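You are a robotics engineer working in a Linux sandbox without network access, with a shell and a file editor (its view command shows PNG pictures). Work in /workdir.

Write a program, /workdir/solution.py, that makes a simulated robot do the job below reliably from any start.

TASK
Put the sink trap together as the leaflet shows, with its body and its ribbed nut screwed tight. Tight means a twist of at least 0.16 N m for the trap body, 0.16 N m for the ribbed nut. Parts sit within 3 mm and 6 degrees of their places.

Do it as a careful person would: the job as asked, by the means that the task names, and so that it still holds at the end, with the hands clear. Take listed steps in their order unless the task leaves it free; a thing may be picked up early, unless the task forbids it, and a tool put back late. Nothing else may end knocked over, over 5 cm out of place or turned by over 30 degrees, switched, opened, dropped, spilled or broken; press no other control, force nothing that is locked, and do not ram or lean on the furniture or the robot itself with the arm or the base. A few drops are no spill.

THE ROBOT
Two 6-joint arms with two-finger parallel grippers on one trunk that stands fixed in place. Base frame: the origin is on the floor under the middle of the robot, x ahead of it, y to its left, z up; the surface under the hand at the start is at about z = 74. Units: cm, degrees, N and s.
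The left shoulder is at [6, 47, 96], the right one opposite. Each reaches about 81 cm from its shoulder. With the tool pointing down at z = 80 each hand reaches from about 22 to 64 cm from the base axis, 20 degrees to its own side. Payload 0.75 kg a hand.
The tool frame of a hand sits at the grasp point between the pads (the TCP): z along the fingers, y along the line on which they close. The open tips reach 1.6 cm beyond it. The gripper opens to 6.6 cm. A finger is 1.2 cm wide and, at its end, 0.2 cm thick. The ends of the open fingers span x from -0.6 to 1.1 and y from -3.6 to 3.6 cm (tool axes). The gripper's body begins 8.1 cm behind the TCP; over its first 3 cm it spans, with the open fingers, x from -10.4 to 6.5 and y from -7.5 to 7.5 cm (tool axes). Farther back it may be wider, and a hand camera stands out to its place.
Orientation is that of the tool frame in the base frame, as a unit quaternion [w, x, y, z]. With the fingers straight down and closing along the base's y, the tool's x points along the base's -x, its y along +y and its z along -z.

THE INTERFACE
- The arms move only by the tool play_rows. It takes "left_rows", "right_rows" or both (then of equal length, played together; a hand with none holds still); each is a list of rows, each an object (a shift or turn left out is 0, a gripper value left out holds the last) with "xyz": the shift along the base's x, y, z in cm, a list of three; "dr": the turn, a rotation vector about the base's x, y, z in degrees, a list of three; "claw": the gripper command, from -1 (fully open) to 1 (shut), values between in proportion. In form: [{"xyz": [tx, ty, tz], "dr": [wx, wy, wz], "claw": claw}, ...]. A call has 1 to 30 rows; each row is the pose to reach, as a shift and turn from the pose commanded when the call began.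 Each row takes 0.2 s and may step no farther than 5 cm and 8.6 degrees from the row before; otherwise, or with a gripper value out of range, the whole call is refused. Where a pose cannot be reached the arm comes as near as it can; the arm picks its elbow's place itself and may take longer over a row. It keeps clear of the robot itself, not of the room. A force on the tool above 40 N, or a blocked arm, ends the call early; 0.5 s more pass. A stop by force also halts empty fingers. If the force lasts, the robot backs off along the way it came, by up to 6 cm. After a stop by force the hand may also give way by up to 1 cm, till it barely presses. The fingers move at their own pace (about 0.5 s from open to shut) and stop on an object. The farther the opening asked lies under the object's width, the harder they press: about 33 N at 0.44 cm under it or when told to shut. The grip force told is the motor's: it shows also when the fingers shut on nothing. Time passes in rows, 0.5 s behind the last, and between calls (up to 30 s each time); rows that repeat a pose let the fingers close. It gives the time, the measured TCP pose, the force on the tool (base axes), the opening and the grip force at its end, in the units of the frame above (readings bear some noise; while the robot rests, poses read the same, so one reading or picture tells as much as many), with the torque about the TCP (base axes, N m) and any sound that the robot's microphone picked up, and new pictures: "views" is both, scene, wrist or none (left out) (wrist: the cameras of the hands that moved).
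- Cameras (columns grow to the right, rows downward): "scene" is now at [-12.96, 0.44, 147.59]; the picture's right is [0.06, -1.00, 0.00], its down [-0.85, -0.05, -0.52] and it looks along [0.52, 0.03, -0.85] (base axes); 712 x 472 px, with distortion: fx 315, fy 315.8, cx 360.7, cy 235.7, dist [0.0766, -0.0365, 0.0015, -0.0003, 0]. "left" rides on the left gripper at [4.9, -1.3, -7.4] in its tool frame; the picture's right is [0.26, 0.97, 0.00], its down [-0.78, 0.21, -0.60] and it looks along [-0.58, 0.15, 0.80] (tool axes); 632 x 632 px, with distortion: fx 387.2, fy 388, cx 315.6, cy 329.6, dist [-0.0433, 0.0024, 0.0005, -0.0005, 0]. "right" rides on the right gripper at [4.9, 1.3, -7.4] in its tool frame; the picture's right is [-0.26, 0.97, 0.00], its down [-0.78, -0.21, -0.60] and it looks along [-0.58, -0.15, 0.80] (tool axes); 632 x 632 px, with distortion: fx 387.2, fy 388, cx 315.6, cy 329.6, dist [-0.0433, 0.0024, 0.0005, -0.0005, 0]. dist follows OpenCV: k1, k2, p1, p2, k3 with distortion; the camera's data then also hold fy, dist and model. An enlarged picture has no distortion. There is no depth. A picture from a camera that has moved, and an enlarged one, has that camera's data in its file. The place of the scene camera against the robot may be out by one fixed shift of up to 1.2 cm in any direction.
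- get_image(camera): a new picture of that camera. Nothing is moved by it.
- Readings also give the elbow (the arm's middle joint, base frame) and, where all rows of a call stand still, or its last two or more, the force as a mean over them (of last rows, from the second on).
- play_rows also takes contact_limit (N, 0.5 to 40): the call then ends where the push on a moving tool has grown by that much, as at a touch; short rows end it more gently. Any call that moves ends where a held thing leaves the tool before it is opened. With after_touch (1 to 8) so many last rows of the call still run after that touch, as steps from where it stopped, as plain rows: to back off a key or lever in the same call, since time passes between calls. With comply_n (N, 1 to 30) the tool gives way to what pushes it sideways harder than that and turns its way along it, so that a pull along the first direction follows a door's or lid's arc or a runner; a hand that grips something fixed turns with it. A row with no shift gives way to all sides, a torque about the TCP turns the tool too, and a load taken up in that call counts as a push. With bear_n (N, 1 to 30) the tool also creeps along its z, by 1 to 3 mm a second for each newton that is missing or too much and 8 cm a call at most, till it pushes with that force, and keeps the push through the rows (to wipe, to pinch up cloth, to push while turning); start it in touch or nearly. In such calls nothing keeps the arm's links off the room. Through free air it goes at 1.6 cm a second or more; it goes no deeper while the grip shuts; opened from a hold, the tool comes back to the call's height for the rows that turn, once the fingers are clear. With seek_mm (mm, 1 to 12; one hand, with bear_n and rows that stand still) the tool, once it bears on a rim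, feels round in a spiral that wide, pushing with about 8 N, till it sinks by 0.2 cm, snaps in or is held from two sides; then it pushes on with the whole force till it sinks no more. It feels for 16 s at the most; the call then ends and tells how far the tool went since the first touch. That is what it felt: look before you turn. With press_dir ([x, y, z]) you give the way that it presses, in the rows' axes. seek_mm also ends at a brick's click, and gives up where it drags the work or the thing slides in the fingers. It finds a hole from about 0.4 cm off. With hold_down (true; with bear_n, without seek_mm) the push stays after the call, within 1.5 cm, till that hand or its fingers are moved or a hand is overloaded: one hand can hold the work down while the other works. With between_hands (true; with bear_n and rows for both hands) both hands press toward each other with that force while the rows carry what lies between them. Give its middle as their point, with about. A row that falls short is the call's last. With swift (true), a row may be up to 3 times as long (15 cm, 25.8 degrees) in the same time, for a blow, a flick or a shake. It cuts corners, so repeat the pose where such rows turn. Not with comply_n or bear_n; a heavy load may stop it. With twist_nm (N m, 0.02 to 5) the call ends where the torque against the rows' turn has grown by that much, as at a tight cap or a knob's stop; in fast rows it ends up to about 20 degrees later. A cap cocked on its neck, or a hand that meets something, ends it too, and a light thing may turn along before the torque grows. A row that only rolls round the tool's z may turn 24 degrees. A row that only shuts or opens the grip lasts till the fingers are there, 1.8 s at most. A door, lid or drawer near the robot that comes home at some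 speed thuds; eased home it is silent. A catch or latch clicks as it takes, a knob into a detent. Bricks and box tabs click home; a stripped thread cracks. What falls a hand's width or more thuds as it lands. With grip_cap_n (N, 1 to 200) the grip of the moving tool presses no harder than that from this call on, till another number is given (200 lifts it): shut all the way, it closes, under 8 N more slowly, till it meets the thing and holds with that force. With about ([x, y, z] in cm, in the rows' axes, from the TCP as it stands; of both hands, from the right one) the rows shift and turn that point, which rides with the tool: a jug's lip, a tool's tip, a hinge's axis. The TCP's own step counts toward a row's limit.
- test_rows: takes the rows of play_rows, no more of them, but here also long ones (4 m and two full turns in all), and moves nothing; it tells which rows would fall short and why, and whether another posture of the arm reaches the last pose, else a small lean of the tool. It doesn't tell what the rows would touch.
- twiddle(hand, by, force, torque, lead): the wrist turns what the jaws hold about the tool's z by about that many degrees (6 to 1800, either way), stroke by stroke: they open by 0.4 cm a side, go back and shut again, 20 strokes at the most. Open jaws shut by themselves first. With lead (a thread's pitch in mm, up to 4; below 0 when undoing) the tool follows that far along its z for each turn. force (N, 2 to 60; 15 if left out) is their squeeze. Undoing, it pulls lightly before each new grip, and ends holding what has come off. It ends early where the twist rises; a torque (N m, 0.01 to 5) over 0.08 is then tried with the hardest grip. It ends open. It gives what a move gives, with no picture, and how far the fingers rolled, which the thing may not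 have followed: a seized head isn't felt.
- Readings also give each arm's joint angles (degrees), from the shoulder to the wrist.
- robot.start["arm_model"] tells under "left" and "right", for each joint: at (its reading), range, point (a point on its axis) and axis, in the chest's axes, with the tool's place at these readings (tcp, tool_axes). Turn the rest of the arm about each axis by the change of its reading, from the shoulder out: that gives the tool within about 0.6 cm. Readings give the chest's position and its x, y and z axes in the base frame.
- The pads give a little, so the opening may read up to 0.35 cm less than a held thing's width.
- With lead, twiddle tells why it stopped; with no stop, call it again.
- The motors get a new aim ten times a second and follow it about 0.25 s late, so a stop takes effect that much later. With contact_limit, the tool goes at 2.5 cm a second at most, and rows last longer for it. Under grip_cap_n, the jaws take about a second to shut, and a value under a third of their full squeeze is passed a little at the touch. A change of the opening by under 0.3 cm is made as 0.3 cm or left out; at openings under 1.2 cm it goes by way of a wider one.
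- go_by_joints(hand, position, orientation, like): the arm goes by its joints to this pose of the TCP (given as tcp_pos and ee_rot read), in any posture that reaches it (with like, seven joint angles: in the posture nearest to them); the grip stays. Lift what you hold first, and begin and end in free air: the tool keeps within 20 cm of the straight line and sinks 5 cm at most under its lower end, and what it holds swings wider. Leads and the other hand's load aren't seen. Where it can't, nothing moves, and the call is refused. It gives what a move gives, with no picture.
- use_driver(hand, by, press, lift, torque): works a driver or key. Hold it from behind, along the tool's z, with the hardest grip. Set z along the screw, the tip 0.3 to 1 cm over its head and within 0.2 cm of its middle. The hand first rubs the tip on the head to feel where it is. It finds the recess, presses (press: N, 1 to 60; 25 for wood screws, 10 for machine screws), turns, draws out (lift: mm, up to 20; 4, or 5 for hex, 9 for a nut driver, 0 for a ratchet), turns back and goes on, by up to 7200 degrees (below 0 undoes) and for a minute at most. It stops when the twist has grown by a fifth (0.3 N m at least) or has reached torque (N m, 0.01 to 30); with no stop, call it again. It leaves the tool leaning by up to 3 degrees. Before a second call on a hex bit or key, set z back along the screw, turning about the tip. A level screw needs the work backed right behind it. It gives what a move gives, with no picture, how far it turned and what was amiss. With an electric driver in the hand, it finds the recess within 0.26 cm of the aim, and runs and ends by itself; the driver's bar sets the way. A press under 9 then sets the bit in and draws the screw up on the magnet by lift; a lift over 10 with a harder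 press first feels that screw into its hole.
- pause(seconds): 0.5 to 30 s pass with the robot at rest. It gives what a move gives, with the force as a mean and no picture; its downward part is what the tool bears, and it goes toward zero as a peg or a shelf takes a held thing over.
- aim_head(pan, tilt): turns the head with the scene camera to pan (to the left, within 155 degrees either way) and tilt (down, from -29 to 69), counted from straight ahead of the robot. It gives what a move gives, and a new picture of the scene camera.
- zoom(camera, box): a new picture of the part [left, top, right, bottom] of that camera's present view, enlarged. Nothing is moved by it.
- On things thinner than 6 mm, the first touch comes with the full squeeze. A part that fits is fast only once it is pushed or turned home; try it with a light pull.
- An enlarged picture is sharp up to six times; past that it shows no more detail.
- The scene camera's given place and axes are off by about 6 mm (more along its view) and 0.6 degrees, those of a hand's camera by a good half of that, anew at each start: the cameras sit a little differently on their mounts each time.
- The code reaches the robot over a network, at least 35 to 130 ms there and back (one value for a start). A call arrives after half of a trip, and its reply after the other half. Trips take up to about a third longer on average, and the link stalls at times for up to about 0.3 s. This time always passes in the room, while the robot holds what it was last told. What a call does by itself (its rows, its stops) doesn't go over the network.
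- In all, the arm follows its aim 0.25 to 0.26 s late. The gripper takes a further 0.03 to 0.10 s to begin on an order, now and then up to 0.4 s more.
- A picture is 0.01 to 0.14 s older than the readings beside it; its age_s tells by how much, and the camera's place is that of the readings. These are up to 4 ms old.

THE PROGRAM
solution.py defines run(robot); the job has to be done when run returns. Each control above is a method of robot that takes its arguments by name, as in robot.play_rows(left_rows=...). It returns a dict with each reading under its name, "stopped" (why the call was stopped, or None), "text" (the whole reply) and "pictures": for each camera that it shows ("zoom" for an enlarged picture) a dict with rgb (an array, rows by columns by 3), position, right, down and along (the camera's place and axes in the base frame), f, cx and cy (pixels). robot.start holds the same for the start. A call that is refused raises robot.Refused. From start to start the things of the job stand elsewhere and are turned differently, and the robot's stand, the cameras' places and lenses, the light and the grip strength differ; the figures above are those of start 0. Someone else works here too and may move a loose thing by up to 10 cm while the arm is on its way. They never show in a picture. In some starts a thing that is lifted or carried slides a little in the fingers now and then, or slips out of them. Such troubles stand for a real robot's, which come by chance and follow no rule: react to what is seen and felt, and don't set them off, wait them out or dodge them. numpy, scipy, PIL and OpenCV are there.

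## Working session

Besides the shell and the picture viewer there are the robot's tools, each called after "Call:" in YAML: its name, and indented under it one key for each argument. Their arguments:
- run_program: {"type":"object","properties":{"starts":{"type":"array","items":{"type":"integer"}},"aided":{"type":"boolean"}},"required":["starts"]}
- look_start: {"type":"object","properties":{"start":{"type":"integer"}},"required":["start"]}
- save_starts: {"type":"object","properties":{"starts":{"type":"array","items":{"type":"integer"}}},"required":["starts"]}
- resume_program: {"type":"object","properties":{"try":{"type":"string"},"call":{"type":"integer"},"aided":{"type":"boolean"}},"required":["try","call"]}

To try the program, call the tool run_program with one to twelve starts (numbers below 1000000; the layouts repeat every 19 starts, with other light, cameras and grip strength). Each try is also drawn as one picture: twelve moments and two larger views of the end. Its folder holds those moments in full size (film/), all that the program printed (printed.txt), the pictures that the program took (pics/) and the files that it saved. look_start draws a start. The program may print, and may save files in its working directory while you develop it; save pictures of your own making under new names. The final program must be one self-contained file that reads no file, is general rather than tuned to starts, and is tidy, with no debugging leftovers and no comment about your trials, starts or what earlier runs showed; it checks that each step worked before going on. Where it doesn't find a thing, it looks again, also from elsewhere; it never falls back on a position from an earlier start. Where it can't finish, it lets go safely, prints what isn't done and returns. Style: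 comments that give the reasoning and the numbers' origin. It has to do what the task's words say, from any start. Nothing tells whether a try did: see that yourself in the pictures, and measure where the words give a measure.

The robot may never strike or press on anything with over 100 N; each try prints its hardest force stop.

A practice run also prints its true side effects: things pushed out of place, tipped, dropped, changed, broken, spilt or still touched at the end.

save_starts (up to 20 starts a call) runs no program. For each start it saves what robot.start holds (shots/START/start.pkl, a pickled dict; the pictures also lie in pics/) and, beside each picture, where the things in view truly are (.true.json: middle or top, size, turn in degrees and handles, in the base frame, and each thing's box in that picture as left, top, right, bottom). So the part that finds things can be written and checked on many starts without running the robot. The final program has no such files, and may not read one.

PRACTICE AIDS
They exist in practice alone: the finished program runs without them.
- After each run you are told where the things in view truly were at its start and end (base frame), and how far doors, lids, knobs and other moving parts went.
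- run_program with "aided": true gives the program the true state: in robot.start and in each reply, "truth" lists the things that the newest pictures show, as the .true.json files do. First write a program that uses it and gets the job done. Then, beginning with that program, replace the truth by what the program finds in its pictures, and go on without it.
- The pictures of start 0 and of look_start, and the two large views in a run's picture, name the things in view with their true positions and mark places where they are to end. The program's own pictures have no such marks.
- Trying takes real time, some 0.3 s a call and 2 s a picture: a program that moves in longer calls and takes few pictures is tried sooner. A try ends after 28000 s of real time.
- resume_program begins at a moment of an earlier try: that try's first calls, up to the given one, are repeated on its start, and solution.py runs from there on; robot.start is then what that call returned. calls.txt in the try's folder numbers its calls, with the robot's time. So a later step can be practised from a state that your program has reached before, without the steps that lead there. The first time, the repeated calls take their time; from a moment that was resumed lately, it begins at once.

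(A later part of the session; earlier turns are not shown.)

```bash
cd /workdir && cat src/a_geom.py src/b_shapes.py src/e_arm.py
```

```text
import itertools

import cv2
import numpy as np
from scipy.spatial import ConvexHull
from scipy.spatial.transform import Rotation

# ------------------------------------------------------------------------------------------
# Geometry.  Lengths are in cm, angles in degrees, poses are 4 x 4 matrices in the base frame.
# ------------------------------------------------------------------------------------------
UP = np.array([0.0, 0.0, 1.0])
DOWN = np.diag([-1.0, 1.0, -1.0])       # the tool's axes with the fingers straight down


def turn(vector):
    """The rotation matrix of a rotation vector in degrees."""
    return cv2.Rodrigues(np.radians(np.array(vector, float)))[0]


def turn_of(matrix):
    """The rotation vector, in degrees, of a rotation matrix."""
    return np.degrees(Rotation.from_matrix(matrix).as_rotvec())


def yaw(angle):
    return turn([0, 0, angle])


def pitch(angle):
    return turn([0, angle, 0])


def pose(place=(0, 0, 0), axes=None):
    result = np.eye(4)
    result[:3, 3] = place
    if axes is not None:
        result[:3, :3] = axes
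    return result


def inverse(frame):
    return pose(-frame[:3, :3].T @ frame[:3, 3], frame[:3, :3].T)


def apply(frame, points):
    return np.asarray(points, float) @ frame[:3, :3].T + frame[:3, 3]


def about(point, vector, shift=(0, 0, 0)):
    """The motion that turns about a point and then shifts."""
    axes = turn(vector)
    return pose(np.asarray(point) - axes @ point + shift, axes)


def length(vector):
    return float(np.linalg.norm(vector))


def unit(vector):
    return np.asarray(vector, float) / max(length(vector), 1e-12)


def swing(start, end):
    """The shortest rotation vector that takes one direction into another."""
    normal = np.cross(start, end)
    return unit(normal) * np.degrees(np.arctan2(length(normal), np.dot(start, end)))


def lean(frame):
    """By how many degrees a frame's z leans from the vertical."""
    return length(swing(frame[:3, 2], UP))


def bearing(vector):
    return float(np.degrees(np.arctan2(vector[1], vector[0])))


def heading(angle):
    return np.array([np.cos(np.radians(angle)), np.sin(np.radians(angle)), 0.0])


def wrap(angle):
    return (angle + 180.0) % 360.0 - 180.0


# ------------------------------------------------------------------------------------------
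# The parts.  Each is made of turned solids, given by their section (radius, height).
# ------------------------------------------------------------------------------------------
class Lathe:
    """A solid of revolution about its z; the section runs anticlockwise round the material."""

    def __init__(self, section, frame=None, faint=()):
        self.frame = np.eye(4) if frame is None else frame
        self.start = np.array(section, float)
        self.end = np.roll(self.start, -1, 0)
        along = self.end - self.start
        self.normal = along[:, ::-1] * [1, -1] / np.linalg.norm(along, axis=1)[:, None]
        self.faint = faint          # corners that show no line unless they are the silhouette
        self.radius, (self.low, self.high) = self.start[:, 0].max(), np.sort(self.start[:, 1])[[0, -1]]

    def edges(self, eye, step):
        """Points, tangents and weights of the rims and silhouettes as seen from eye."""
        away, side = np.hypot(eye[0], eye[1]), np.arctan2(eye[1], eye[0])
        points, tangents, weights = [], [], []
        for i, ((r, z), (r2, z2), normal) in enumerate(zip(self.start, self.end, self.normal)):
            if r > 0.05:
                angle = side + np.linspace(0, 2 * np.pi, int(2 * np.pi * r / step) + 8, endpoint=False)
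                facing = [n[0] * (away * np.cos(angle - side) - r) + n[1] * (eye[2] - z) > 0
                          for n in (self.normal[i - 1], normal)]
                sharp = self.normal[i - 1] @ normal < 0.9 and i not in self.faint
                weight = np.where(facing[0] ^ facing[1], 1.0, 0.6 * (facing[0] & sharp))
                angle, weight = angle[weight > 0], weight[weight > 0]
                cos, sin = np.cos(angle), np.sin(angle)
                points.append(np.stack([r * cos, r * sin, np.full(len(cos), z)], 1))
                tangents.append(np.stack([-sin, cos, 0 * cos], 1))
                weights.append(weight)
            if normal[0] > 0.2:
                cos = (r - normal[1] * (eye[2] - z) / normal[0]) / max(away, 1e-6)
                size = np.hypot(r2 - r, z2 - z)
                count = int(round(size / step))
                for angle in (side + np.arccos(cos) * np.array([-1, 1]) if abs(cos) < 1 and count else ()):
                    a, b = (np.array([q * np.cos(angle), q * np.sin(angle), h]) for q, h in ((r, z), (r2, z2)))
                    points.append(a + (np.arange(count)[:, None] + 0.5) / count * (b - a))
                    tangents.append(np.tile((b - a) / size, (count, 1)))
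                    weights.append(np.ones(count))
        return np.concatenate(points), np.concatenate(tangents), np.concatenate(weights)

    def hides(self, eye, points):
        """Which points have this solid between themselves and the eye."""
        ray = eye - points
        ray /= np.linalg.norm(ray, axis=1)[:, None]
        # The solid is taken 0.1 mm thinner, so that it doesn't hide its own silhouette.
        (r0, z0), (r1, z1) = (self.start - 0.01 * self.normal).T, (self.end - 0.01 * self.normal).T
        p2 = (points[:, :2] ** 2).sum(1)[:, None]
        pd = (points[:, :2] * ray[:, :2]).sum(1)[:, None]
        d2 = (ray[:, :2] ** 2).sum(1)[:, None]
        pz, dz = points[:, 2:], ray[:, 2:]
        flat = np.abs(z1 - z0) < 1e-6
        with np.errstate(all="ignore"):
            t = (z0[flat] - pz) / dz
            radius = np.sqrt(p2 + 2 * t * pd + t * t * d2)
            hidden = ((t > 0.04) & ((radius - r0[flat]) * (radius - r1[flat]) < 0)).any(1)
            r0, z0, r1, z1 = r0[~flat], z0[~flat], r1[~flat], z1[~flat]
            slope = (r1 - r0) / (z1 - z0)
            here, grows = r0 + slope * (pz - z0), slope * dz
            a, b, c = d2 - grows ** 2, pd - here * grows, p2 - here ** 2
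            root = np.sqrt(b * b - a * c)
            for t in ((-b - root) / a, (-b + root) / a):
                z = pz + t * dz
                hidden |= ((t > 0.04) & ((z - z0) * (z - z1) < 0)).any(1)
        return hidden

    def distance(self, points):
        """From each point to the cylinder round the solid."""
        return np.maximum(np.hypot(points[:, 0], points[:, 1]) - self.radius,
                          np.maximum(self.low - points[:, 2], points[:, 2] - self.high))

    def skin(self):
        """Points about 1 cm apart on the surface."""
        points = []
        for a, b in zip(self.start, self.end):
            for r, z in np.linspace(a, b, int(length(b - a)) + 1, endpoint=False):
                points += [r * heading(angle) + z * UP for angle in np.arange(0, 360, 360 / int(6 * r + 1))]
        return np.array(points)


class Block:
    """The convex hull of some corners; lines are those of its edges that show as straight ones."""

    def __init__(self, corners, lines=()):
        self.frame = np.eye(4)
        self.corners = np.array(corners, float)
        self.hull = ConvexHull(self.corners)
        self.planes = np.unique(self.hull.equations.round(6), axis=0)
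        self.lines = lines
        self.radius, self.high = 0.0, 0.0

    def edges(self, eye, step):
        points, tangents = [np.zeros((0, 3))], [np.zeros((0, 3))]
        for first, second in self.lines:
            a, b = self.corners[first], self.corners[second]
            count = int(length(b - a) / step) + 1
            points.append(a + (np.arange(count)[:, None] + 0.5) / count * (b - a))
            tangents.append(np.tile(unit(b - a), (count, 1)))
        points = np.concatenate(points)
        return points, np.concatenate(tangents), np.ones(len(points))

    def hides(self, eye, points):
        """Clip each line of sight by the faces, taken 0.1 mm farther in: does a piece remain?"""
        here = points @ self.planes[:, :3].T + self.planes[:, 3] + 0.01
        there = self.planes[:, :3] @ eye + self.planes[:, 3] + 0.01
        with np.errstate(all="ignore"):
            crossing = here / (here - there)
        enters = np.where(here > 0, np.where(there < here, crossing, np.inf), 0).max(1)
        leaves = np.where((there > 0) & (here <= 0), crossing, 1).min(1)
        return enters < leaves

    def distance(self, points):
        return (points @ self.planes[:, :3].T + self.planes[:, 3]).max(1)

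    def skin(self):
        points = []
        for a, b, c in self.corners[self.hull.simplices]:
            count = int(max(length(b - a), length(c - a), length(c - b)) / 1.5) + 1
            points += [a + (i * (b - a) + j * (c - a)) / count
                       for i in range(count + 1) for j in range(count + 1 - i)]
        points = np.array(points)
        kept = np.unique(np.round(points / 1.2), axis=0, return_index=True)[1]
        return np.r_[self.corners, points[kept]]


def box(xs, ys, zs):
    return Block([(x, y, z) for x in xs for y in ys for z in zs])


class Shape:
    def __init__(self, name, *solids):
        self.name, self.solids = name, solids
        self.radius, self.height = solids[0].radius, solids[0].high
        self.middle = np.array([0, 0, self.height / 2])
        self.skin = np.concatenate([apply(solid.frame, solid.skin()) for solid in solids])
        self.centre = (self.skin.min(0) + self.skin.max(0)) / 2        # of the ball round it
        self.size = np.linalg.norm(self.skin - self.centre, axis=1).max()


# The sections were measured by fitting them to enlarged pictures of each part.
OUTLET_HEIGHT, OUTLET_REACH = 3.2, 5.8
BOWL = Shape("bowl", Lathe([(0, 0), (2.77, 0), (2.9, 0.18), (2.9, 4.2), (2.5, 4.2), (2.5, 5.4),
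                            (2.4, 5.6), (2.2, 5.6), (2.2, 0.35), (0, 0.35)], faint=(4, 5, 8)))
BASKET = Shape("basket", Lathe([(0, 0), (1.88, 0), (2.1, 4.3), (1.9, 4.3), (1.7, 0.25), (0.5, 0.25),
                                (0.5, 6.7), (0.36, 6.8), (0, 6.8)], faint=(4, 5)))
SEAL = Shape("seal", Lathe([(2.63, 0), (2.84, 0), (2.9, 0.07), (2.9, 0.32), (2.84, 0.4), (2.63, 0.4),
                            (2.56, 0.32), (2.56, 0.07)], faint=range(8)))
BODY = Shape("body", Lathe([(2.66, 0), (2.95, 0), (2.95, 5.2), (2.6, 5.8), (1.97, 5.8), (1.97, 7.94),
                            (1.92, 8), (1.65, 8), (1.65, 5.25), (2.66, 5.25)], faint=(5, 8, 9)),
             Lathe([(1.54, 2.7), (1.7, 2.7), (1.7, 4.8), (1.85, 4.8), (1.85, OUTLET_REACH),
                    (1.54, OUTLET_REACH)], pose([0, 0, OUTLET_HEIGHT], pitch(90)), faint=(0, 1, 2)))
PIPE = Shape("pipe", Lathe([(1.3, 0), (1.6, 0), (1.6, 8.5), (1.3, 8.5)]))
WASHER = Shape("washer", Lathe([(1.72, 0), (1.9, 0), (1.95, 0.08), (1.95, 0.5), (1.9, 0.6), (1.72, 0.6),
                                (1.64, 0.5), (1.64, 0.08)], faint=range(8)))
NUT = Shape("nut", Lathe([(2.1, 0), (2.46, 0), (2.46, 2.2), (1.66, 2.2), (1.66, 1.92), (2.1, 1.92)]))
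SOCKET = Shape("socket", Lathe([(1.7, 0), (2, 0), (2, 2.08), (2.5, 2.08), (2.8, 4), (2.22, 4), (2.1, 3.85),
                                (2.1, 2.1), (1.3, 2.1), (1.3, 1.8), (1.7, 1.8)], faint=(6,)))
GRID = Shape("grid", Lathe([(0, 0), (2, 0), (2, 1.5), (3, 1.5), (3, 1.68), (1.87, 1.8), (1.75, 1.62),
                            (1.75, 0.25), (0, 0.25)]))
STOPPER = Shape("stopper", Lathe([(0, 0), (1.55, 0), (1.7, 0.8), (1.6, 1), (0.45, 1), (0.45, 1.9),
                                  (0.9, 2.18), (0.9, 3.1), (0.6, 3.3), (0, 3.3)], faint=(2, 4)))
PARTS = (BOWL, BASKET, SEAL, BODY, PIPE, WASHER, NUT, SOCKET, GRID, STOPPER)     # the leaflet's order


def finger(side):
    """A finger in the tool frame with the hand shut, as fitted to the hand cameras' pictures."""
    blade = [(0.9, 0, 1.45), (-0.07, 0, 1.45), (0.9, 0.2, 1.45), (-0.07, 0.2, 1.45),
             (-2.37, 0.63, -5), (2.22, 0.63, -5), (2.22, 2.95, -5), (-2.37, 2.95, -5)]
    knuckle = [(x, y, z) for y in (0.63, 3.3) for x, z in
               ((1.8, -3.9), (2.85, -5), (2.8, -5.8), (2.2, -8.1), (-2.4, -8.1), (-2.4, -5))]
    return Shape("finger", Block(np.multiply(blade, [1, side, 1]), lines=((0, 1), (1, 4), (2, 6))),
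                 Block(np.multiply(knuckle, [1, side, 1])))


FINGERS = {side: finger(side) for side in (-1, 1)}
# The rail, the camera in use, the housing opposite it, and the motor up to the wrist.
PALM = Shape("palm", box((-3, 3), (-7.5, 7.5), (-11, -7.5)), box((3, 6.5), (-3, 3), (-11, -7)),
             box((-12, -3), (-3, 3), (-14, -8.1)), box((-4, 4), (-4.5, 4.5), (-22, -11)))
WIDEST = 6.6


def fingers_at(width):
    return [(FINGERS[side], pose([0, side * width / 2, 0])) for side in (-1, 1)]


# ------------------------------------------------------------------------------------------
# Moving.  The joints are waist, shoulder, elbow, forearm roll, wrist pitch and tool roll.
# ------------------------------------------------------------------------------------------
UPPER_ARM, FOREARM, HAND, CRANK = 30.59, 30.0, 19.97, 11.23     # from the robot's arm_model
# A moving joint trails its command by this much (half the gap between the two ways of coming).
FRICTION = np.array([0.22, 1.2, 0.38, 0.26, 0.38, 0.22])
# Inside the joints' ranges, and clear of the stretched elbow and the straight wrist.
LOWEST = np.array([-170, -95, 24, -168, 12, -172])
HIGHEST = np.array([170, 66, 170, 168, 120, 172])
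MIRRORED = np.array([1, 0, 0, 1, 0, 1])     # the left arm reads these joints the other way round


class Arm:
    """One arm.  Its poses and angles are the true ones as far as they are known, not the read."""

    def __init__(self, robot, side, belief):
        self.robot, self.side, self.belief = robot, side, belief
        self.sign = 1 if side == "left" else -1
        self.shoulder = np.array(robot.start["chest position"]) + [6, 47 * self.sign, 0]
        self.offset = belief.add(Angles(), [1.0, 1.5, 1.5, 2.5, 2.5, 2.5])      # true less read
        self.note(robot.start)
        self.command = self.read.copy()
        self.droop = np.zeros(6)            # command less reading, with the friction at nought
        self.slack = 0.1                    # the waist's friction as a shift of the tool; it is learnt
        self.trace = []
        self.load = None                    # the part that it holds
        self.parked = False
        self.other = self.reply = self.stopped = None

    def note(self, reply):
        def reading(name):
            return reply[f"{self.side}_{name}"]
        w, x, y, z = reading("ee_rot")
        axes = Rotation.from_quat([x, y, z, w]).as_matrix()
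        # The angles and the quaternion are rounded to 0.1 degree and the place to 0.1 mm;
        # together they give the angles several times finer.
        told = np.array(reading("joint angles"))[[0, 1, 3, 4, 5, 6]] * np.where(MIRRORED, -self.sign, 1)
        tool, weights = self.tool(told), np.array([[8.0]] * 3 + [[1.0]] * 3)
        miss = np.r_[reading("tcp_pos") - tool[:3, 3], turn_of(axes @ tool[:3, :3].T)]
        slope = self.jacobian(told, tool[:3, 3]) * weights
        self.read = told + np.linalg.solve(slope.T @ slope + np.eye(6), slope.T @ (miss * weights[:, 0]))
        self.read_pose = self.tool(self.read)
        self.force = np.array(reply.get(f"{self.side}_mean force", reading("force")), float)
        self.torque = np.array(reading("torque"), float)
        self.width = reading("gripper_width")

    def chain(self, angles):
        """The tool's pose, and each joint's axis and a point on it."""
        waist = yaw(angles[0])
        fore = waist @ pitch(angles[1] + angles[2])
        rolled = fore @ yaw(angles[3])
        tool = rolled @ pitch(angles[4]) @ yaw(angles[5])
        elbow = self.shoulder + UPPER_ARM * (waist @ pitch(angles[1] + CRANK))[:, 2]
        wrist = elbow + FOREARM * fore[:, 2]
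        return (pose(wrist + HAND * tool[:, 2], tool),
                np.array([UP, waist[:, 1], waist[:, 1], fore[:, 2], rolled[:, 1], tool[:, 2]]),
                np.array([self.shoulder, self.shoulder, elbow, wrist, wrist, wrist]))

    def tool(self, angles):
        return self.chain(angles)[0]

    def solve(self, tool):
        """The angles for a pose of the tool, elbow up; out of reach, those of the stretched arm."""
        to_wrist = tool[:3, 3] - HAND * tool[:3, 2] - self.shoulder
        bend = np.arccos(min((to_wrist @ to_wrist - UPPER_ARM ** 2 - FOREARM ** 2)
                             / (2 * UPPER_ARM * FOREARM), 1.0))
        waist = bearing(to_wrist)
        shoulder = np.degrees(np.arctan2(length(to_wrist[:2]), to_wrist[2]) - np.arctan2(
            FOREARM * np.sin(bend), UPPER_ARM + FOREARM * np.cos(bend))) - CRANK
        elbow = np.degrees(bend) + CRANK
        rest = (yaw(waist) @ pitch(shoulder + elbow)).T @ tool[:3, :3]
        return np.r_[waist, shoulder, elbow, np.degrees([np.arctan2(rest[1, 2], rest[0, 2]),
                                                         np.arccos(np.clip(rest[2, 2], -1, 1)),
                                                         np.arctan2(rest[2, 1], -rest[2, 0])])]

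    def freedom(self, angles):
        """How many degrees the angles are from the nearest limit."""
        read = angles - self.offset.value
        return min((read - LOWEST).min(), (HIGHEST - read).min())

    @property
    def angles(self):
        return self.read + self.offset.value

    @property
    def pose(self):
        return self.tool(self.angles)

    def jacobian(self, angles, point):
        _, axes, origins = self.chain(angles)
        return np.r_[np.radians(np.cross(axes, point - origins)).T, axes.T]

    def slope(self, point, size):
        result = np.zeros((6, size))
        result[:, self.offset.slot] = self.jacobian(self.angles, point)
        return result

    def call(self, control, **arguments):
        self.reply = control(**arguments)
        self.stopped = self.reply.get("stopped")
        self.note(self.reply)
        self.other.note(self.reply)

    def play(self, rows, **options):
        self.call(self.robot.play_rows, **{f"{self.side}_rows": rows}, **options)

    def send(self, commands, **options):
        """Command a list of angles, in rows that the robot takes.  False if it stopped early."""
        before, chain = self.read, [self.command]
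        for command in commands:
            step = inverse(self.tool(chain[-1])) @ self.tool(command)
            count = int(max(length(step[:3, 3]) / 4.5, length(turn_of(step[:3, :3])) / 8)) + 1
            chain += list(np.linspace(chain[-1], command, count + 1)[1:])
        self.command = chain[-1]
        for first in range(0, len(chain) - 1, 30):
            start, *poses = [self.tool(command) for command in chain[first:first + 31]]
            self.play([{"xyz": (at[:3, 3] - start[:3, 3]).tolist(),
                        "dr": turn_of(at[:3, :3] @ start[:3, :3].T).tolist()} for at in poses], **options)
            if self.stopped:        # the robot then commands the pose that it has got to
                self.command, self.droop = self.read.copy(), np.zeros(6)
                break
        # The offsets change a little with posture.
        self.belief.loosen(self.offset, 0.01 * np.sqrt(np.abs(self.read - before)[:3].sum()))
        return not self.stopped

    def follow(self, path, sinking=False, **options):
        """Go through a list of angles.  The command leads each moving joint by its friction, so
        that the joint itself keeps to the path.  In the end the lead is taken back, or the joint
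        would creep on; with sinking, the joints that will lower the tool keep theirs."""
        goals = np.array(path) - self.offset.value
        ways = np.clip(np.diff(np.r_[[self.read], goals], axis=0) / 0.03, -1, 1)
        ways[-1] = np.clip((goals[-1] - np.r_[[self.read], goals][-4:][0]) / 0.03, -1, 1)
        commands = list(goals + self.droop + FRICTION * ways)
        kept = ways[-1] * sinking * (np.abs(self.sinking(path[-1])) > 0.1)
        if not self.send(commands + commands[-1:] + [goals[-1] + self.droop + FRICTION * kept], **options):
            return False
        # Each move scatters by about as much as the droop changes, so half of a miss is put down to it.
        self.droop += (goals[-1] - self.read) * np.where(np.abs(goals[-1] - self.read) > 0.4, 0.9, 0.5)
        return True

    def sinking(self, angles):
        """How the joints turn for each cm that the tool sinks."""
        return self.solve(pose(-UP) @ self.tool(angles)) - angles

    def run_up(self, tool):
        """The end of a path that arrives with the joints already turning as they do in sinking."""
        end = self.solve(tool)
        back = np.clip(5 * self.sinking(end), -0.6, 0.6)
        return [end - back * share for share in (1, 1, 0.67, 0.33, 0)]

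    def shift(self, steps, **options):
        """Rows that only shift: they scatter by 0.3 mm, rows that also turn by three times that."""
        self.command = self.solve(pose(steps[-1]) @ self.tool(self.command))
        self.play([{"xyz": [float(x) for x in step]} for step in steps], **options)
        if self.stopped:
            self.command, self.droop = self.read.copy(), np.zeros(6)

    def as_read(self, step):
        """The shift that has to be commanded for a true one."""
        change = np.linalg.solve(self.jacobian(self.angles, self.pose[:3, 3]), np.r_[step, 0, 0, 0])
        return (self.jacobian(self.read, self.read_pose[:3, 3]) @ change)[:3]

    def glide(self, goal, point=(0, 0, 0), within=0.03, longest=1.0, give=0.45):
        """Sink in steps till a point of the tool frame is at goal, steering sideways on the way.
        Returns False if the tool stays behind its command by give (cm), which means that it bears."""
        behind = 0.0
        for _ in range(30):
            here = apply(self.pose, point)
            miss = goal - here
            if miss[2] > -0.08:
                break
            outward = heading(self.angles[0])
            across = np.cross(UP, outward)
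            sideways = miss @ across * (abs(miss @ across) > within)
            step = 0.7 * (miss @ outward) * outward + sideways * across
            step[2] = max(miss[2], -np.clip(-0.4 * miss[2], 0.25, longest))
            # The waist rests amid its friction; a brief extra shift takes it to the edge and over.
            nudge = across * np.sign(sideways) * self.slack
            step = self.as_read(step)
            self.shift([0.5 * step + nudge, step + nudge, step + nudge, step])
            moved = apply(self.pose, point) - here
            overshoot = (moved @ across - sideways) * np.sign(sideways)
            self.slack = float(np.clip(self.slack - 0.25 * overshoot, 0.03, 0.25))
            behind = max(0.0, behind + moved[2] - step[2])
            self.trace.append((miss, step, behind, self.force))
            if self.stopped or behind > give:
                return False
        return True

    def sidestep(self, goal, point):
        """Shift on the level till a point of the tool frame is at goal, or just past it."""
        way = unit((goal - apply(self.pose, point)) * [1, 1, 0])
        for _ in range(6):
            miss = (goal - apply(self.pose, point)) @ way
            if miss < 0.04:
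                break
            step, nudge = self.as_read(0.8 * miss * way), self.slack * way
            self.shift([0.5 * step + nudge, step + nudge, step + nudge, step])

    def by_joints(self, start, end):
        """A path that turns all joints evenly, starting and ending gently."""
        far = length(self.tool(end)[:3, 3] - self.tool(start)[:3, 3])
        count = int(max(far / 2.2, np.abs(end - start).max() / 4.5)) + 2
        return [start + (end - start) * (1 - np.cos(np.pi * i / count)) / 2 for i in range(1, count + 1)]

    def straight(self, start, end, step=0.8):
        """A path on which the tool goes in a straight line between two poses."""
        shift, vector = end[:3, 3] - start[:3, 3], turn_of(end[:3, :3] @ start[:3, :3].T)
        count = int(max(length(shift) / step, length(vector) / 4)) + 1
        return [self.solve(about(start[:3, 3], vector * i / count, shift * i / count) @ start)
                for i in range(1, count + 1)]

    def open_to(self, width, **options):
        self.play([{"claw": float(np.clip(1 - 2 * width / WIDEST, -1, 1))}] * 3, **options)
```

```bash
cd /workdir && cat src/c_vision.py src/d_belief.py src/f_world.py
```

```text
# ------------------------------------------------------------------------------------------
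# Seeing: the outlines of known shapes are fitted to the edges of pictures.
# ------------------------------------------------------------------------------------------
class View:
    """One picture, its camera and its edges."""

    def __init__(self, picture):
        self.rgb = np.ascontiguousarray(picture["rgb"])
        self.height, self.width = self.rgb.shape[:2]
        axes = np.array([picture["right"], picture["down"], picture["along"]], float).T
        self.pose = pose(picture["position"], Rotation.from_matrix(axes).as_matrix())
        self.focal = np.array([picture["f"], picture.get("fy") or picture["f"]], float)
        self.centre = np.array([picture["cx"], picture["cy"]], float)
        self.dist = np.array(picture.get("dist", np.zeros(5)), float)
        self._edges = {}

    @property
    def place(self):
        return self.pose[:3, 3]

    def project(self, points):
        local = (np.atleast_2d(points) - self.place) @ self.pose[:3, :3]
        x, y = (local[:, :2] / np.maximum(local[:, 2:], 0.3)).T
        k1, k2, p1, p2, k3 = self.dist
        r2 = np.minimum(x * x + y * y, 2.5)     # the lens model folds back far outside the picture
        radial = 1 + r2 * (k1 + r2 * (k2 + r2 * k3))
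        bent = np.stack([x * radial + 2 * p1 * x * y + p2 * (r2 + 2 * x * x),
                         y * radial + p1 * (r2 + 2 * y * y) + 2 * p2 * x * y], 1)
        return bent * self.focal + self.centre

    def rays(self, pixels):
        flat = (np.atleast_2d(pixels) - self.centre) / self.focal
        flat = cv2.undistortPoints(flat.reshape(-1, 1, 2), np.eye(3), self.dist).reshape(-1, 2)
        return np.c_[flat, np.ones(len(flat))] @ self.pose[:3, :3].T

    def on_level(self, pixels, level):
        rays = self.rays(pixels)
        return self.place + rays * ((level - self.place[2]) / rays[:, 2:])

    def scale(self, point):
        """Pixels per cm at a point."""
        return self.focal[0] / max((point - self.place) @ self.pose[:3, 2], 1.0)

    def shows(self, pixels, margin=3):
        return np.all((pixels > margin) & (pixels < np.array([self.width, self.height]) - 1 - margin), 1)

    def edges(self, shrink=1):
        """The colour gradient's tensor (xx, xy, yy), in units of the picture's own grain."""
        if shrink not in self._edges:
            # The logarithm makes an edge in the shade count like one in the light.
            image = np.log(self.rgb.astype(np.float32) + 30)
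            if shrink > 1:
                image = cv2.GaussianBlur(image, (0, 0), 0.4 * shrink)[::shrink, ::shrink]
            image = cv2.GaussianBlur(image, (0, 0), 0.9)
            dx, dy = cv2.Sobel(image, -1, 1, 0, scale=1 / 8), cv2.Sobel(image, -1, 0, 1, scale=1 / 8)
            tensor = np.stack([(dx * dx).mean(2), (dx * dy).mean(2), (dy * dy).mean(2)], 2)
            grain = max(3.0 * np.sqrt(np.median(tensor[..., 0] + tensor[..., 2])), 0.012)
            self._edges[shrink] = tensor / np.float32(grain ** 2)
        return self._edges[shrink]


def edge_strength(tensor, nx, ny):
    """The gradient across a line with this normal, less what runs along it (clutter has both)."""
    xx, xy, yy = tensor[..., 0], tensor[..., 1], tensor[..., 2]
    across = np.maximum(nx * nx * xx + 2 * nx * ny * xy + ny * ny * yy, 0)
    return np.maximum(np.sqrt(across) - 1.5 * np.sqrt(np.maximum(xx + yy - across, 0)), 0)


def saturate(strength):
    return strength ** 2 / (strength ** 2 + 1)


class Thing:
    """Shapes that move as one, at a pose."""

    def __init__(self, members, at):
        self.members = members
        self.shape = members[0][0]
        self.pose = at.copy()
        self.match = self.seen = 0.0        # the share of its visible outline on edges; its length
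        self.evidence = None                # the normal equations of the last fit

    @property
    def middle(self):
        return apply(self.pose, self.shape.middle)

    def solids(self):
        return [(solid, self.pose @ at @ solid.frame) for shape, at in self.members
                for solid in shape.solids]

    def motion_to(self, other):
        """The shift of its middle and the turn that would bring it to another pose."""
        return np.r_[apply(other, self.shape.middle) - self.middle,
                     turn_of(other[:3, :3] @ self.pose[:3, :3].T)]

    def may_hide(self, eye, other):
        """Do the balls round the two overlap as seen from eye?"""
        sights = [apply(thing.pose, thing.shape.centre) - eye for thing in (self, other)]
        spans = [np.arcsin(min(1.0, max(shape.size + length(at[:3, 3]) for shape, at in thing.members)
                               / length(sight))) for thing, sight in zip((self, other), sights)]
        return max(spans) > 1.5 or np.arccos(np.clip(unit(sights[0]) @ unit(sights[1]), -1, 1)) < sum(spans)

    def outline(self, view, others=(), spacing=7.0):
        """Visible edge points: in space, in the picture, their normals there, their weights."""
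        step = max(spacing / view.scale(self.middle), 0.08)
        solids = self.solids()
        found = []
        for solid, at in solids:
            points, tangents, weights = solid.edges(apply(inverse(at), view.place), step)
            found.append((apply(at, points), tangents @ at[:3, :3].T, weights))
        points, tangents, weights = (np.concatenate(column) for column in zip(*found))
        keep = view.shows(view.project(points)) & ((points - view.place) @ view.pose[:3, 2] > 1)
        for solid, at in solids + [s for other in others for s in other.solids()]:
            back = inverse(at)
            keep[keep] = ~solid.hides(apply(back, view.place), apply(back, points[keep]))
        points, tangents, weights = points[keep], tangents[keep], weights[keep]
        pixels = view.project(points)
        along = view.project(points + 0.01 * tangents) - pixels
        size = np.maximum(np.linalg.norm(along, axis=1), 1e-9)
        normals = np.stack([-along[:, 1], along[:, 0]], 1) / size[:, None]
        # Points that crowd in the picture, where an edge runs away from the camera, count less.
        weights = weights * np.minimum(size / (0.01 * view.scale(self.middle)), 1.0) * step
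        return points, pixels, normals, weights


def nearest_edges(view, pixels, normals, reach):
    """For each point the offset along its normal to the likeliest edge, and how clear that is."""
    shrink = 1 if reach < 7 else 2 if reach < 16 else 4
    half = int(np.ceil(2.2 * reach / shrink)) + 1
    offsets = np.arange(-half, half + 1, dtype=np.float32)
    tensor = 0
    for slide in (-1.5, 0, 1.5):        # three parallel probes average out the grain
        start = pixels / shrink + slide * normals[:, ::-1] * [1, -1]
        grid = (start[:, None] + offsets[None, :, None] * normals[:, None]).astype(np.float32)
        tensor = tensor + cv2.remap(view.edges(shrink), grid, None, cv2.INTER_LINEAR) / 3
    strength = edge_strength(tensor, normals[:, :1], normals[:, 1:])
    before, here, after = strength[:, :-2], strength[:, 1:-1], strength[:, 2:]
    fine = np.clip(0.5 * (before - after) / np.minimum(before - 2 * here + after, -1e-6), -0.5, 0.5)
    where = (offsets[1:-1] + fine) * shrink
    merit = ((here >= before) & (here > after)) * saturate(here) * np.exp(-0.5 * (where / reach) ** 2)
    best = np.argmax(merit * (1 + here) ** 0.25, 1)
    rows = np.arange(len(best))
    return where[rows, best], merit[rows, best]


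def slide_search(view, thing, others, reach, count=3):
    """The best shifts across the view, up to reach cm, that lay the outline on edges."""
    scale = view.scale(thing.middle)
    shrink = int(max(1, round(scale * 0.07)))       # 0.7 mm a pixel resolves the thinnest rims
    _, pixels, normals, weights = thing.outline(view, others, spacing=4.0 * shrink)
    if len(pixels) < 8:
        return []
    span = int(np.ceil(reach * scale / shrink))
    key = ("layers", shrink, span)
    if key not in view._edges:
        layers = []
        for angle in np.arange(12) * np.pi / 12:
            layer = saturate(edge_strength(view.edges(shrink), np.cos(angle), np.sin(angle)))
            layers.append(np.pad(cv2.GaussianBlur(layer.astype(np.float32), (0, 0), 0.8), span + 1))
        view._edges[key] = layers
    layers = view._edges[key]
    bins = np.round(np.arctan2(normals[:, 1], normals[:, 0]) / (np.pi / 12)).astype(int) % 12
    total = np.zeros((2 * span + 1, 2 * span + 1), np.float32)
    for (u, v), k, weight in zip(np.round(pixels / shrink).astype(int) + 1, bins, weights):
        total += np.float32(weight) * layers[k][v:v + 2 * span + 1, u:u + 2 * span + 1]
    total /= weights.sum()
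    peaks = np.argwhere(total >= cv2.dilate(total, np.ones((5, 5))))
    peaks = sorted(peaks, key=lambda peak: -total[tuple(peak)])[:count]
    middle = view.project(thing.middle)[0]
    distance = length(thing.middle - view.place)
    result = []
    for row, column in peaks:
        ray = unit(view.rays(middle + np.array([column - span, row - span]) * shrink)[0])
        # The view is turned, not shifted, onto the edges: that keeps the outline's shape.
        result.append((float(total[row, column]),
                       about(view.place, swing((thing.middle - view.place) / distance, ray))))
    return result


def outline_slope(view, middle, points, pixels, normals):
    """By how many pixels each point of an outline moves outward with a shift and a turn."""
    slope = np.stack([((view.project(points + 0.01 * axis) - pixels) * normals).sum(1)
                      for axis in np.eye(3)], 1) / 0.01
    return np.c_[slope, np.radians(np.cross(points - middle, slope))]


def settle(view, thing, others, expected, doubt, reaches=(0.2, 0.12, 0.07, 0.04, 0.03)):
    """Gauss-Newton steps that pull the outline onto the edges within reach (cm), against a spring
    toward the expected pose that is as soft as the doubt (a covariance) about it."""
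    stiffness = np.linalg.inv(doubt)
    thing.match = thing.seen = 0.0
    for reach in reaches:
        middle = thing.middle
        points, pixels, normals, weights = thing.outline(view, others)
        if len(points) < 8:
            return
        scale = view.scale(middle)
        misses, merits = nearest_edges(view, pixels, normals, max(reach * scale, 1.0))
        # An edge is good to about 0.1 mm plus half a pixel, anew along each cm of outline.
        noise = 0.01 * scale + 0.5
        rows, misses = outline_slope(view, middle, points, pixels, normals) / noise, misses / noise
        robust = weights * merits
        for width in (4.0, 2.0, 1.2, 1.2):
            normal, pull = rows.T @ (rows * robust[:, None]), rows.T @ (robust * misses)
            step = np.linalg.solve(normal + stiffness, pull + stiffness @ thing.motion_to(expected))
            robust = weights * merits / (1 + ((misses - rows @ step) / (width * max(1, reach / 0.05))) ** 2)
        thing.pose = about(middle, step[3:], step[:3]) @ thing.pose
        thing.evidence = normal, pull - normal @ step
    _, pixels, normals, weights = thing.outline(view, others)
    if len(pixels) >= 8:
        thing.seen = weights.sum()
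        thing.match = weights @ nearest_edges(view, pixels, normals, 0.02 * scale + 0.7)[1] / thing.seen


def locate(view, thing, others, doubt):
    """Find a thing near its pose: slide a few likely outlines over the view, settle the best."""
    expected, middle = thing.pose, thing.middle
    sight = unit(middle - view.place)
    across = np.eye(3) - np.outer(sight, sight)
    reach = 2 * np.sqrt(np.linalg.eigvalsh(across @ doubt[:3, :3] @ across)[-1])
    others = [other for other in others if other.may_hide(view.place, thing)]
    points, pixels, normals, _ = thing.outline(view, others)
    if len(points) < 8:
        return
    # The ways in which the doubt changes the outline's form by more than 0.6 mm are tried out.
    rows = outline_slope(view, middle, points, pixels, normals)
    rows = (rows - normals @ np.linalg.lstsq(normals, rows, rcond=None)[0]) / view.scale(middle)
    root = np.linalg.cholesky(doubt)
    sizes, ways = np.linalg.eigh(root.T @ rows.T @ rows @ root / len(rows))
    found = []
    for motion in [np.zeros(6)] + [share * root @ way for size, way in zip(sizes, ways.T)
                                   if size > 0.06 ** 2 for share in (-0.8, 0.8)]:
        thing.pose = about(middle, motion[3:], motion[:3]) @ expected
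        found += [(merit, move @ thing.pose) for merit, move in slide_search(view, thing, others, reach)]
    found.sort(key=lambda entry: -entry[0])
    best = (0.0, 0.0, expected, None)
    for start in [start for merit, start in found[:4] if merit > 0.7 * found[0][0]] + [expected]:
        thing.pose = start
        settle(view, thing, others, expected, doubt)
        if thing.match > best[0]:
            best = (thing.match, thing.seen, thing.pose, thing.evidence)
    thing.match, thing.seen, thing.pose, thing.evidence = best


# ------------------------------------------------------------------------------------------
# Knowing: one Kalman filter holds the errors of the arms and cameras and the parts' poses.
# ------------------------------------------------------------------------------------------
class Belief:
    """The joint covariance of items that have six numbers each and can be nudged."""

    def __init__(self):
        self.items = []
        self.cov = np.zeros((0, 0))

    def add(self, item, spread):
        item.slot = slice(len(self.cov), len(self.cov) + 6)
        self.items.append(item)
        self.cov = np.pad(self.cov, (0, 6))
        self.loosen(item, spread)
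        return item

    def loosen(self, item, spread, hinge=None):
        """Add doubt; that of a frame's turn is about the hinge, a point in its carrier's frame."""
        root = np.diag(spread * np.ones(6))
        if hinge is not None:
            root[:3, 3:] = np.radians(np.cross(root[3:, 3:], apply(item.local, item.pivot) - hinge)).T
        self.cov[item.slot, item.slot] += root @ root.T

    def forget(self, item, spread, hinge=None):
        self.cov[item.slot] = self.cov[:, item.slot] = 0
        self.loosen(item, spread, hinge)

    def nudge(self, change):
        for item in self.items:
            item.nudge(change[item.slot])


class Angles:
    """One number for each joint of an arm."""

    def __init__(self, value=0.0):
        self.value = np.full(6, value)

    def nudge(self, change):
        self.value = self.value + change


class Frame:
    """A pose in the base frame or, with a carrier, in that arm's tool frame.  Its six numbers
    are a shift along these axes and a turn about the pivot."""

    def __init__(self, local, pivot=(0, 0, 0), carrier=None):
        self.local, self.pivot, self.carrier = local, pivot, carrier

    @property
    def pose(self):
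        return self.carrier.pose @ self.local if self.carrier else self.local

    def nudge(self, change):
        self.local = about(apply(self.local, self.pivot), change[3:], change[:3]) @ self.local

    def slope(self, point, size):
        """How a point that rides on this frame shifts and turns with each number of the belief."""
        result = self.carrier.slope(point, size) if self.carrier else np.zeros((6, size))
        axes = self.carrier.pose[:3, :3] if self.carrier else np.eye(3)
        lever = point - apply(self.pose, self.pivot)
        result[:, self.slot] = np.block([[axes, np.radians(np.cross(axes.T, lever)).T],
                                         [np.zeros((3, 3)), axes]])
        return result


class Camera(Frame):
    """The pose that comes with a picture is only the first guess: its error changes with the
    wrist's roll, while the joint angles and a learnt mount give the pose to 0.2 mm."""

    def __init__(self, name, picture, carrier=None):
        self.name, self.wide = name, View(picture)
        super().__init__(inverse(carrier.pose) @ self.wide.pose if carrier else self.wide.pose, carrier=carrier)


class Part(Frame):
    def __init__(self, shape, members=None, carrier=None):
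        super().__init__(np.eye(4), shape.middle, carrier)
        self.shape, self.members = shape, members or [(shape, np.eye(4))]
        self.found = False          # whether its pose is known at all
        self.fitted = False         # whether it is in its place in the trap
        self.holder = None          # the arm that holds it

    def thing(self):
        return Thing(self.members, self.pose)


# ------------------------------------------------------------------------------------------
# The workplace: where things are, from the pictures.
# ------------------------------------------------------------------------------------------
TABLE, BOARD = 74.0, 74.8       # the board is 8 mm thick
STANDING = (1.0, 1.0, 0.02, 0.1, 0.1, 0.0)      # how well a part on the board is known at first


class World:
    def __init__(self, robot):
        self.robot, self.belief = robot, Belief()
        self.arms = [Arm(robot, side, self.belief) for side in ("left", "right")]
        for arm, other in zip(self.arms, self.arms[::-1]):
            arm.other = other
            # The task gives the mounts' errors: some 3 mm and 0.3 degrees.
            arm.camera = self.belief.add(Camera(arm.side, robot.start["pictures"][arm.side], arm),
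                                         [0.3, 0.3, 0.4, 0.3, 0.3, 0.3])
            arm.fingers = self.belief.add(Part(FINGERS[1], fingers_at(WIDEST), arm), 0.0)
        picture = robot.aim_head(pan=0, tilt=50)["pictures"]["scene"]
        self.scene = self.belief.add(Camera("scene", picture), [1.0, 1.0, 1.0, 0.7, 0.7, 0.7])
        self.parts = {shape: self.belief.add(Part(shape), 0.0) for shape in PARTS}
        self.board = None       # its near right and far left corners
        self.rests = []         # points on the bars that the rings lie on

    def picture(self, camera, points=None):
        """A new view from a camera: all of it, or enlarged round some points."""
        wide = camera.wide
        if points is None:
            view = View(self.robot.get_image(camera=camera.name)["pictures"][camera.name])
        else:
            wide.pose = camera.pose
            pixels, size = wide.project(points), np.array([wide.width, wide.height])
            low, high = np.clip(pixels.min(0), 0, size), np.clip(pixels.max(0), 0, size)
            half = size * np.clip(((high - low) / size).max(), 1 / 6, 1) / 2
            middle = np.clip((low + high) / 2, half, size - half)
            frame = np.r_[middle - half, middle + half].astype(int).tolist()
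            view = View(self.robot.zoom(camera=camera.name, box=frame)["pictures"]["zoom"])
        view.camera, view.pose = camera, camera.pose
        return view

    def in_the_way(self, camera, part):
        """All that may hide a part from a camera."""
        things = [other.thing() for other in self.parts.values() if other.found and other is not part]
        for arm in self.arms:
            if part is not arm.fingers:
                things.append(Thing(fingers_at(arm.width), arm.pose))
            if camera is not arm.camera:
                things.append(Thing([(PALM, np.eye(4))], arm.pose))
        return things

    def doubt(self, camera, part):
        """How the part's pose against the camera hangs on the belief, and its covariance."""
        middle, size = apply(part.pose, part.pivot), len(self.belief.cov)
        slope = part.slope(middle, size) - camera.slope(middle, size)
        return slope, slope @ self.belief.cov @ slope.T

    def measure(self, view, part, least=0.5):
        """Look for a part in a view near where it is believed to be, and learn from the fit."""
        camera = view.camera
        view.pose = camera.pose
        thing = part.thing()
        sight = thing.middle - view.place
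        # What the edges' noise doesn't cover: the models' sizes tell the distance to 0.5 %.
        floor = np.diag(np.square([0.01] * 3 + [0.3] * 3))
        floor[:3, :3] += 0.005 ** 2 * np.outer(sight, sight)
        locate(view, thing, self.in_the_way(camera, part), 2.5 * self.doubt(camera, part)[1] + 9 * floor)
        part.match, part.surprise = thing.match, 0.0
        if thing.match < least or thing.seen < 6:
            return False
        normal, pull = thing.evidence
        normal = normal + 1e-6 * np.eye(6)
        fit, total = inverse(view.pose) @ thing.pose, np.zeros(len(self.belief.cov))
        for _ in range(3):      # the first errors are several degrees, so the update is iterated
            view.pose = camera.pose
            slope, doubt = self.doubt(camera, part)
            evidence = pull + normal @ (part.thing().motion_to(view.pose @ fit) + slope @ total)
            blend = np.linalg.inv(np.eye(6) + normal @ (doubt + floor))
            part.surprise = np.linalg.solve(normal, evidence) @ blend @ evidence
            if part.surprise > 40 and not total.any():      # chance gives some 6, hardly ever 25
                return False
            gain = self.belief.cov @ slope.T @ blend
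            self.belief.nudge(gain @ evidence - total)
            total = gain @ evidence
        cov = self.belief.cov - gain @ normal @ slope @ self.belief.cov
        self.belief.cov = (cov + cov.T) / 2
        return True
```

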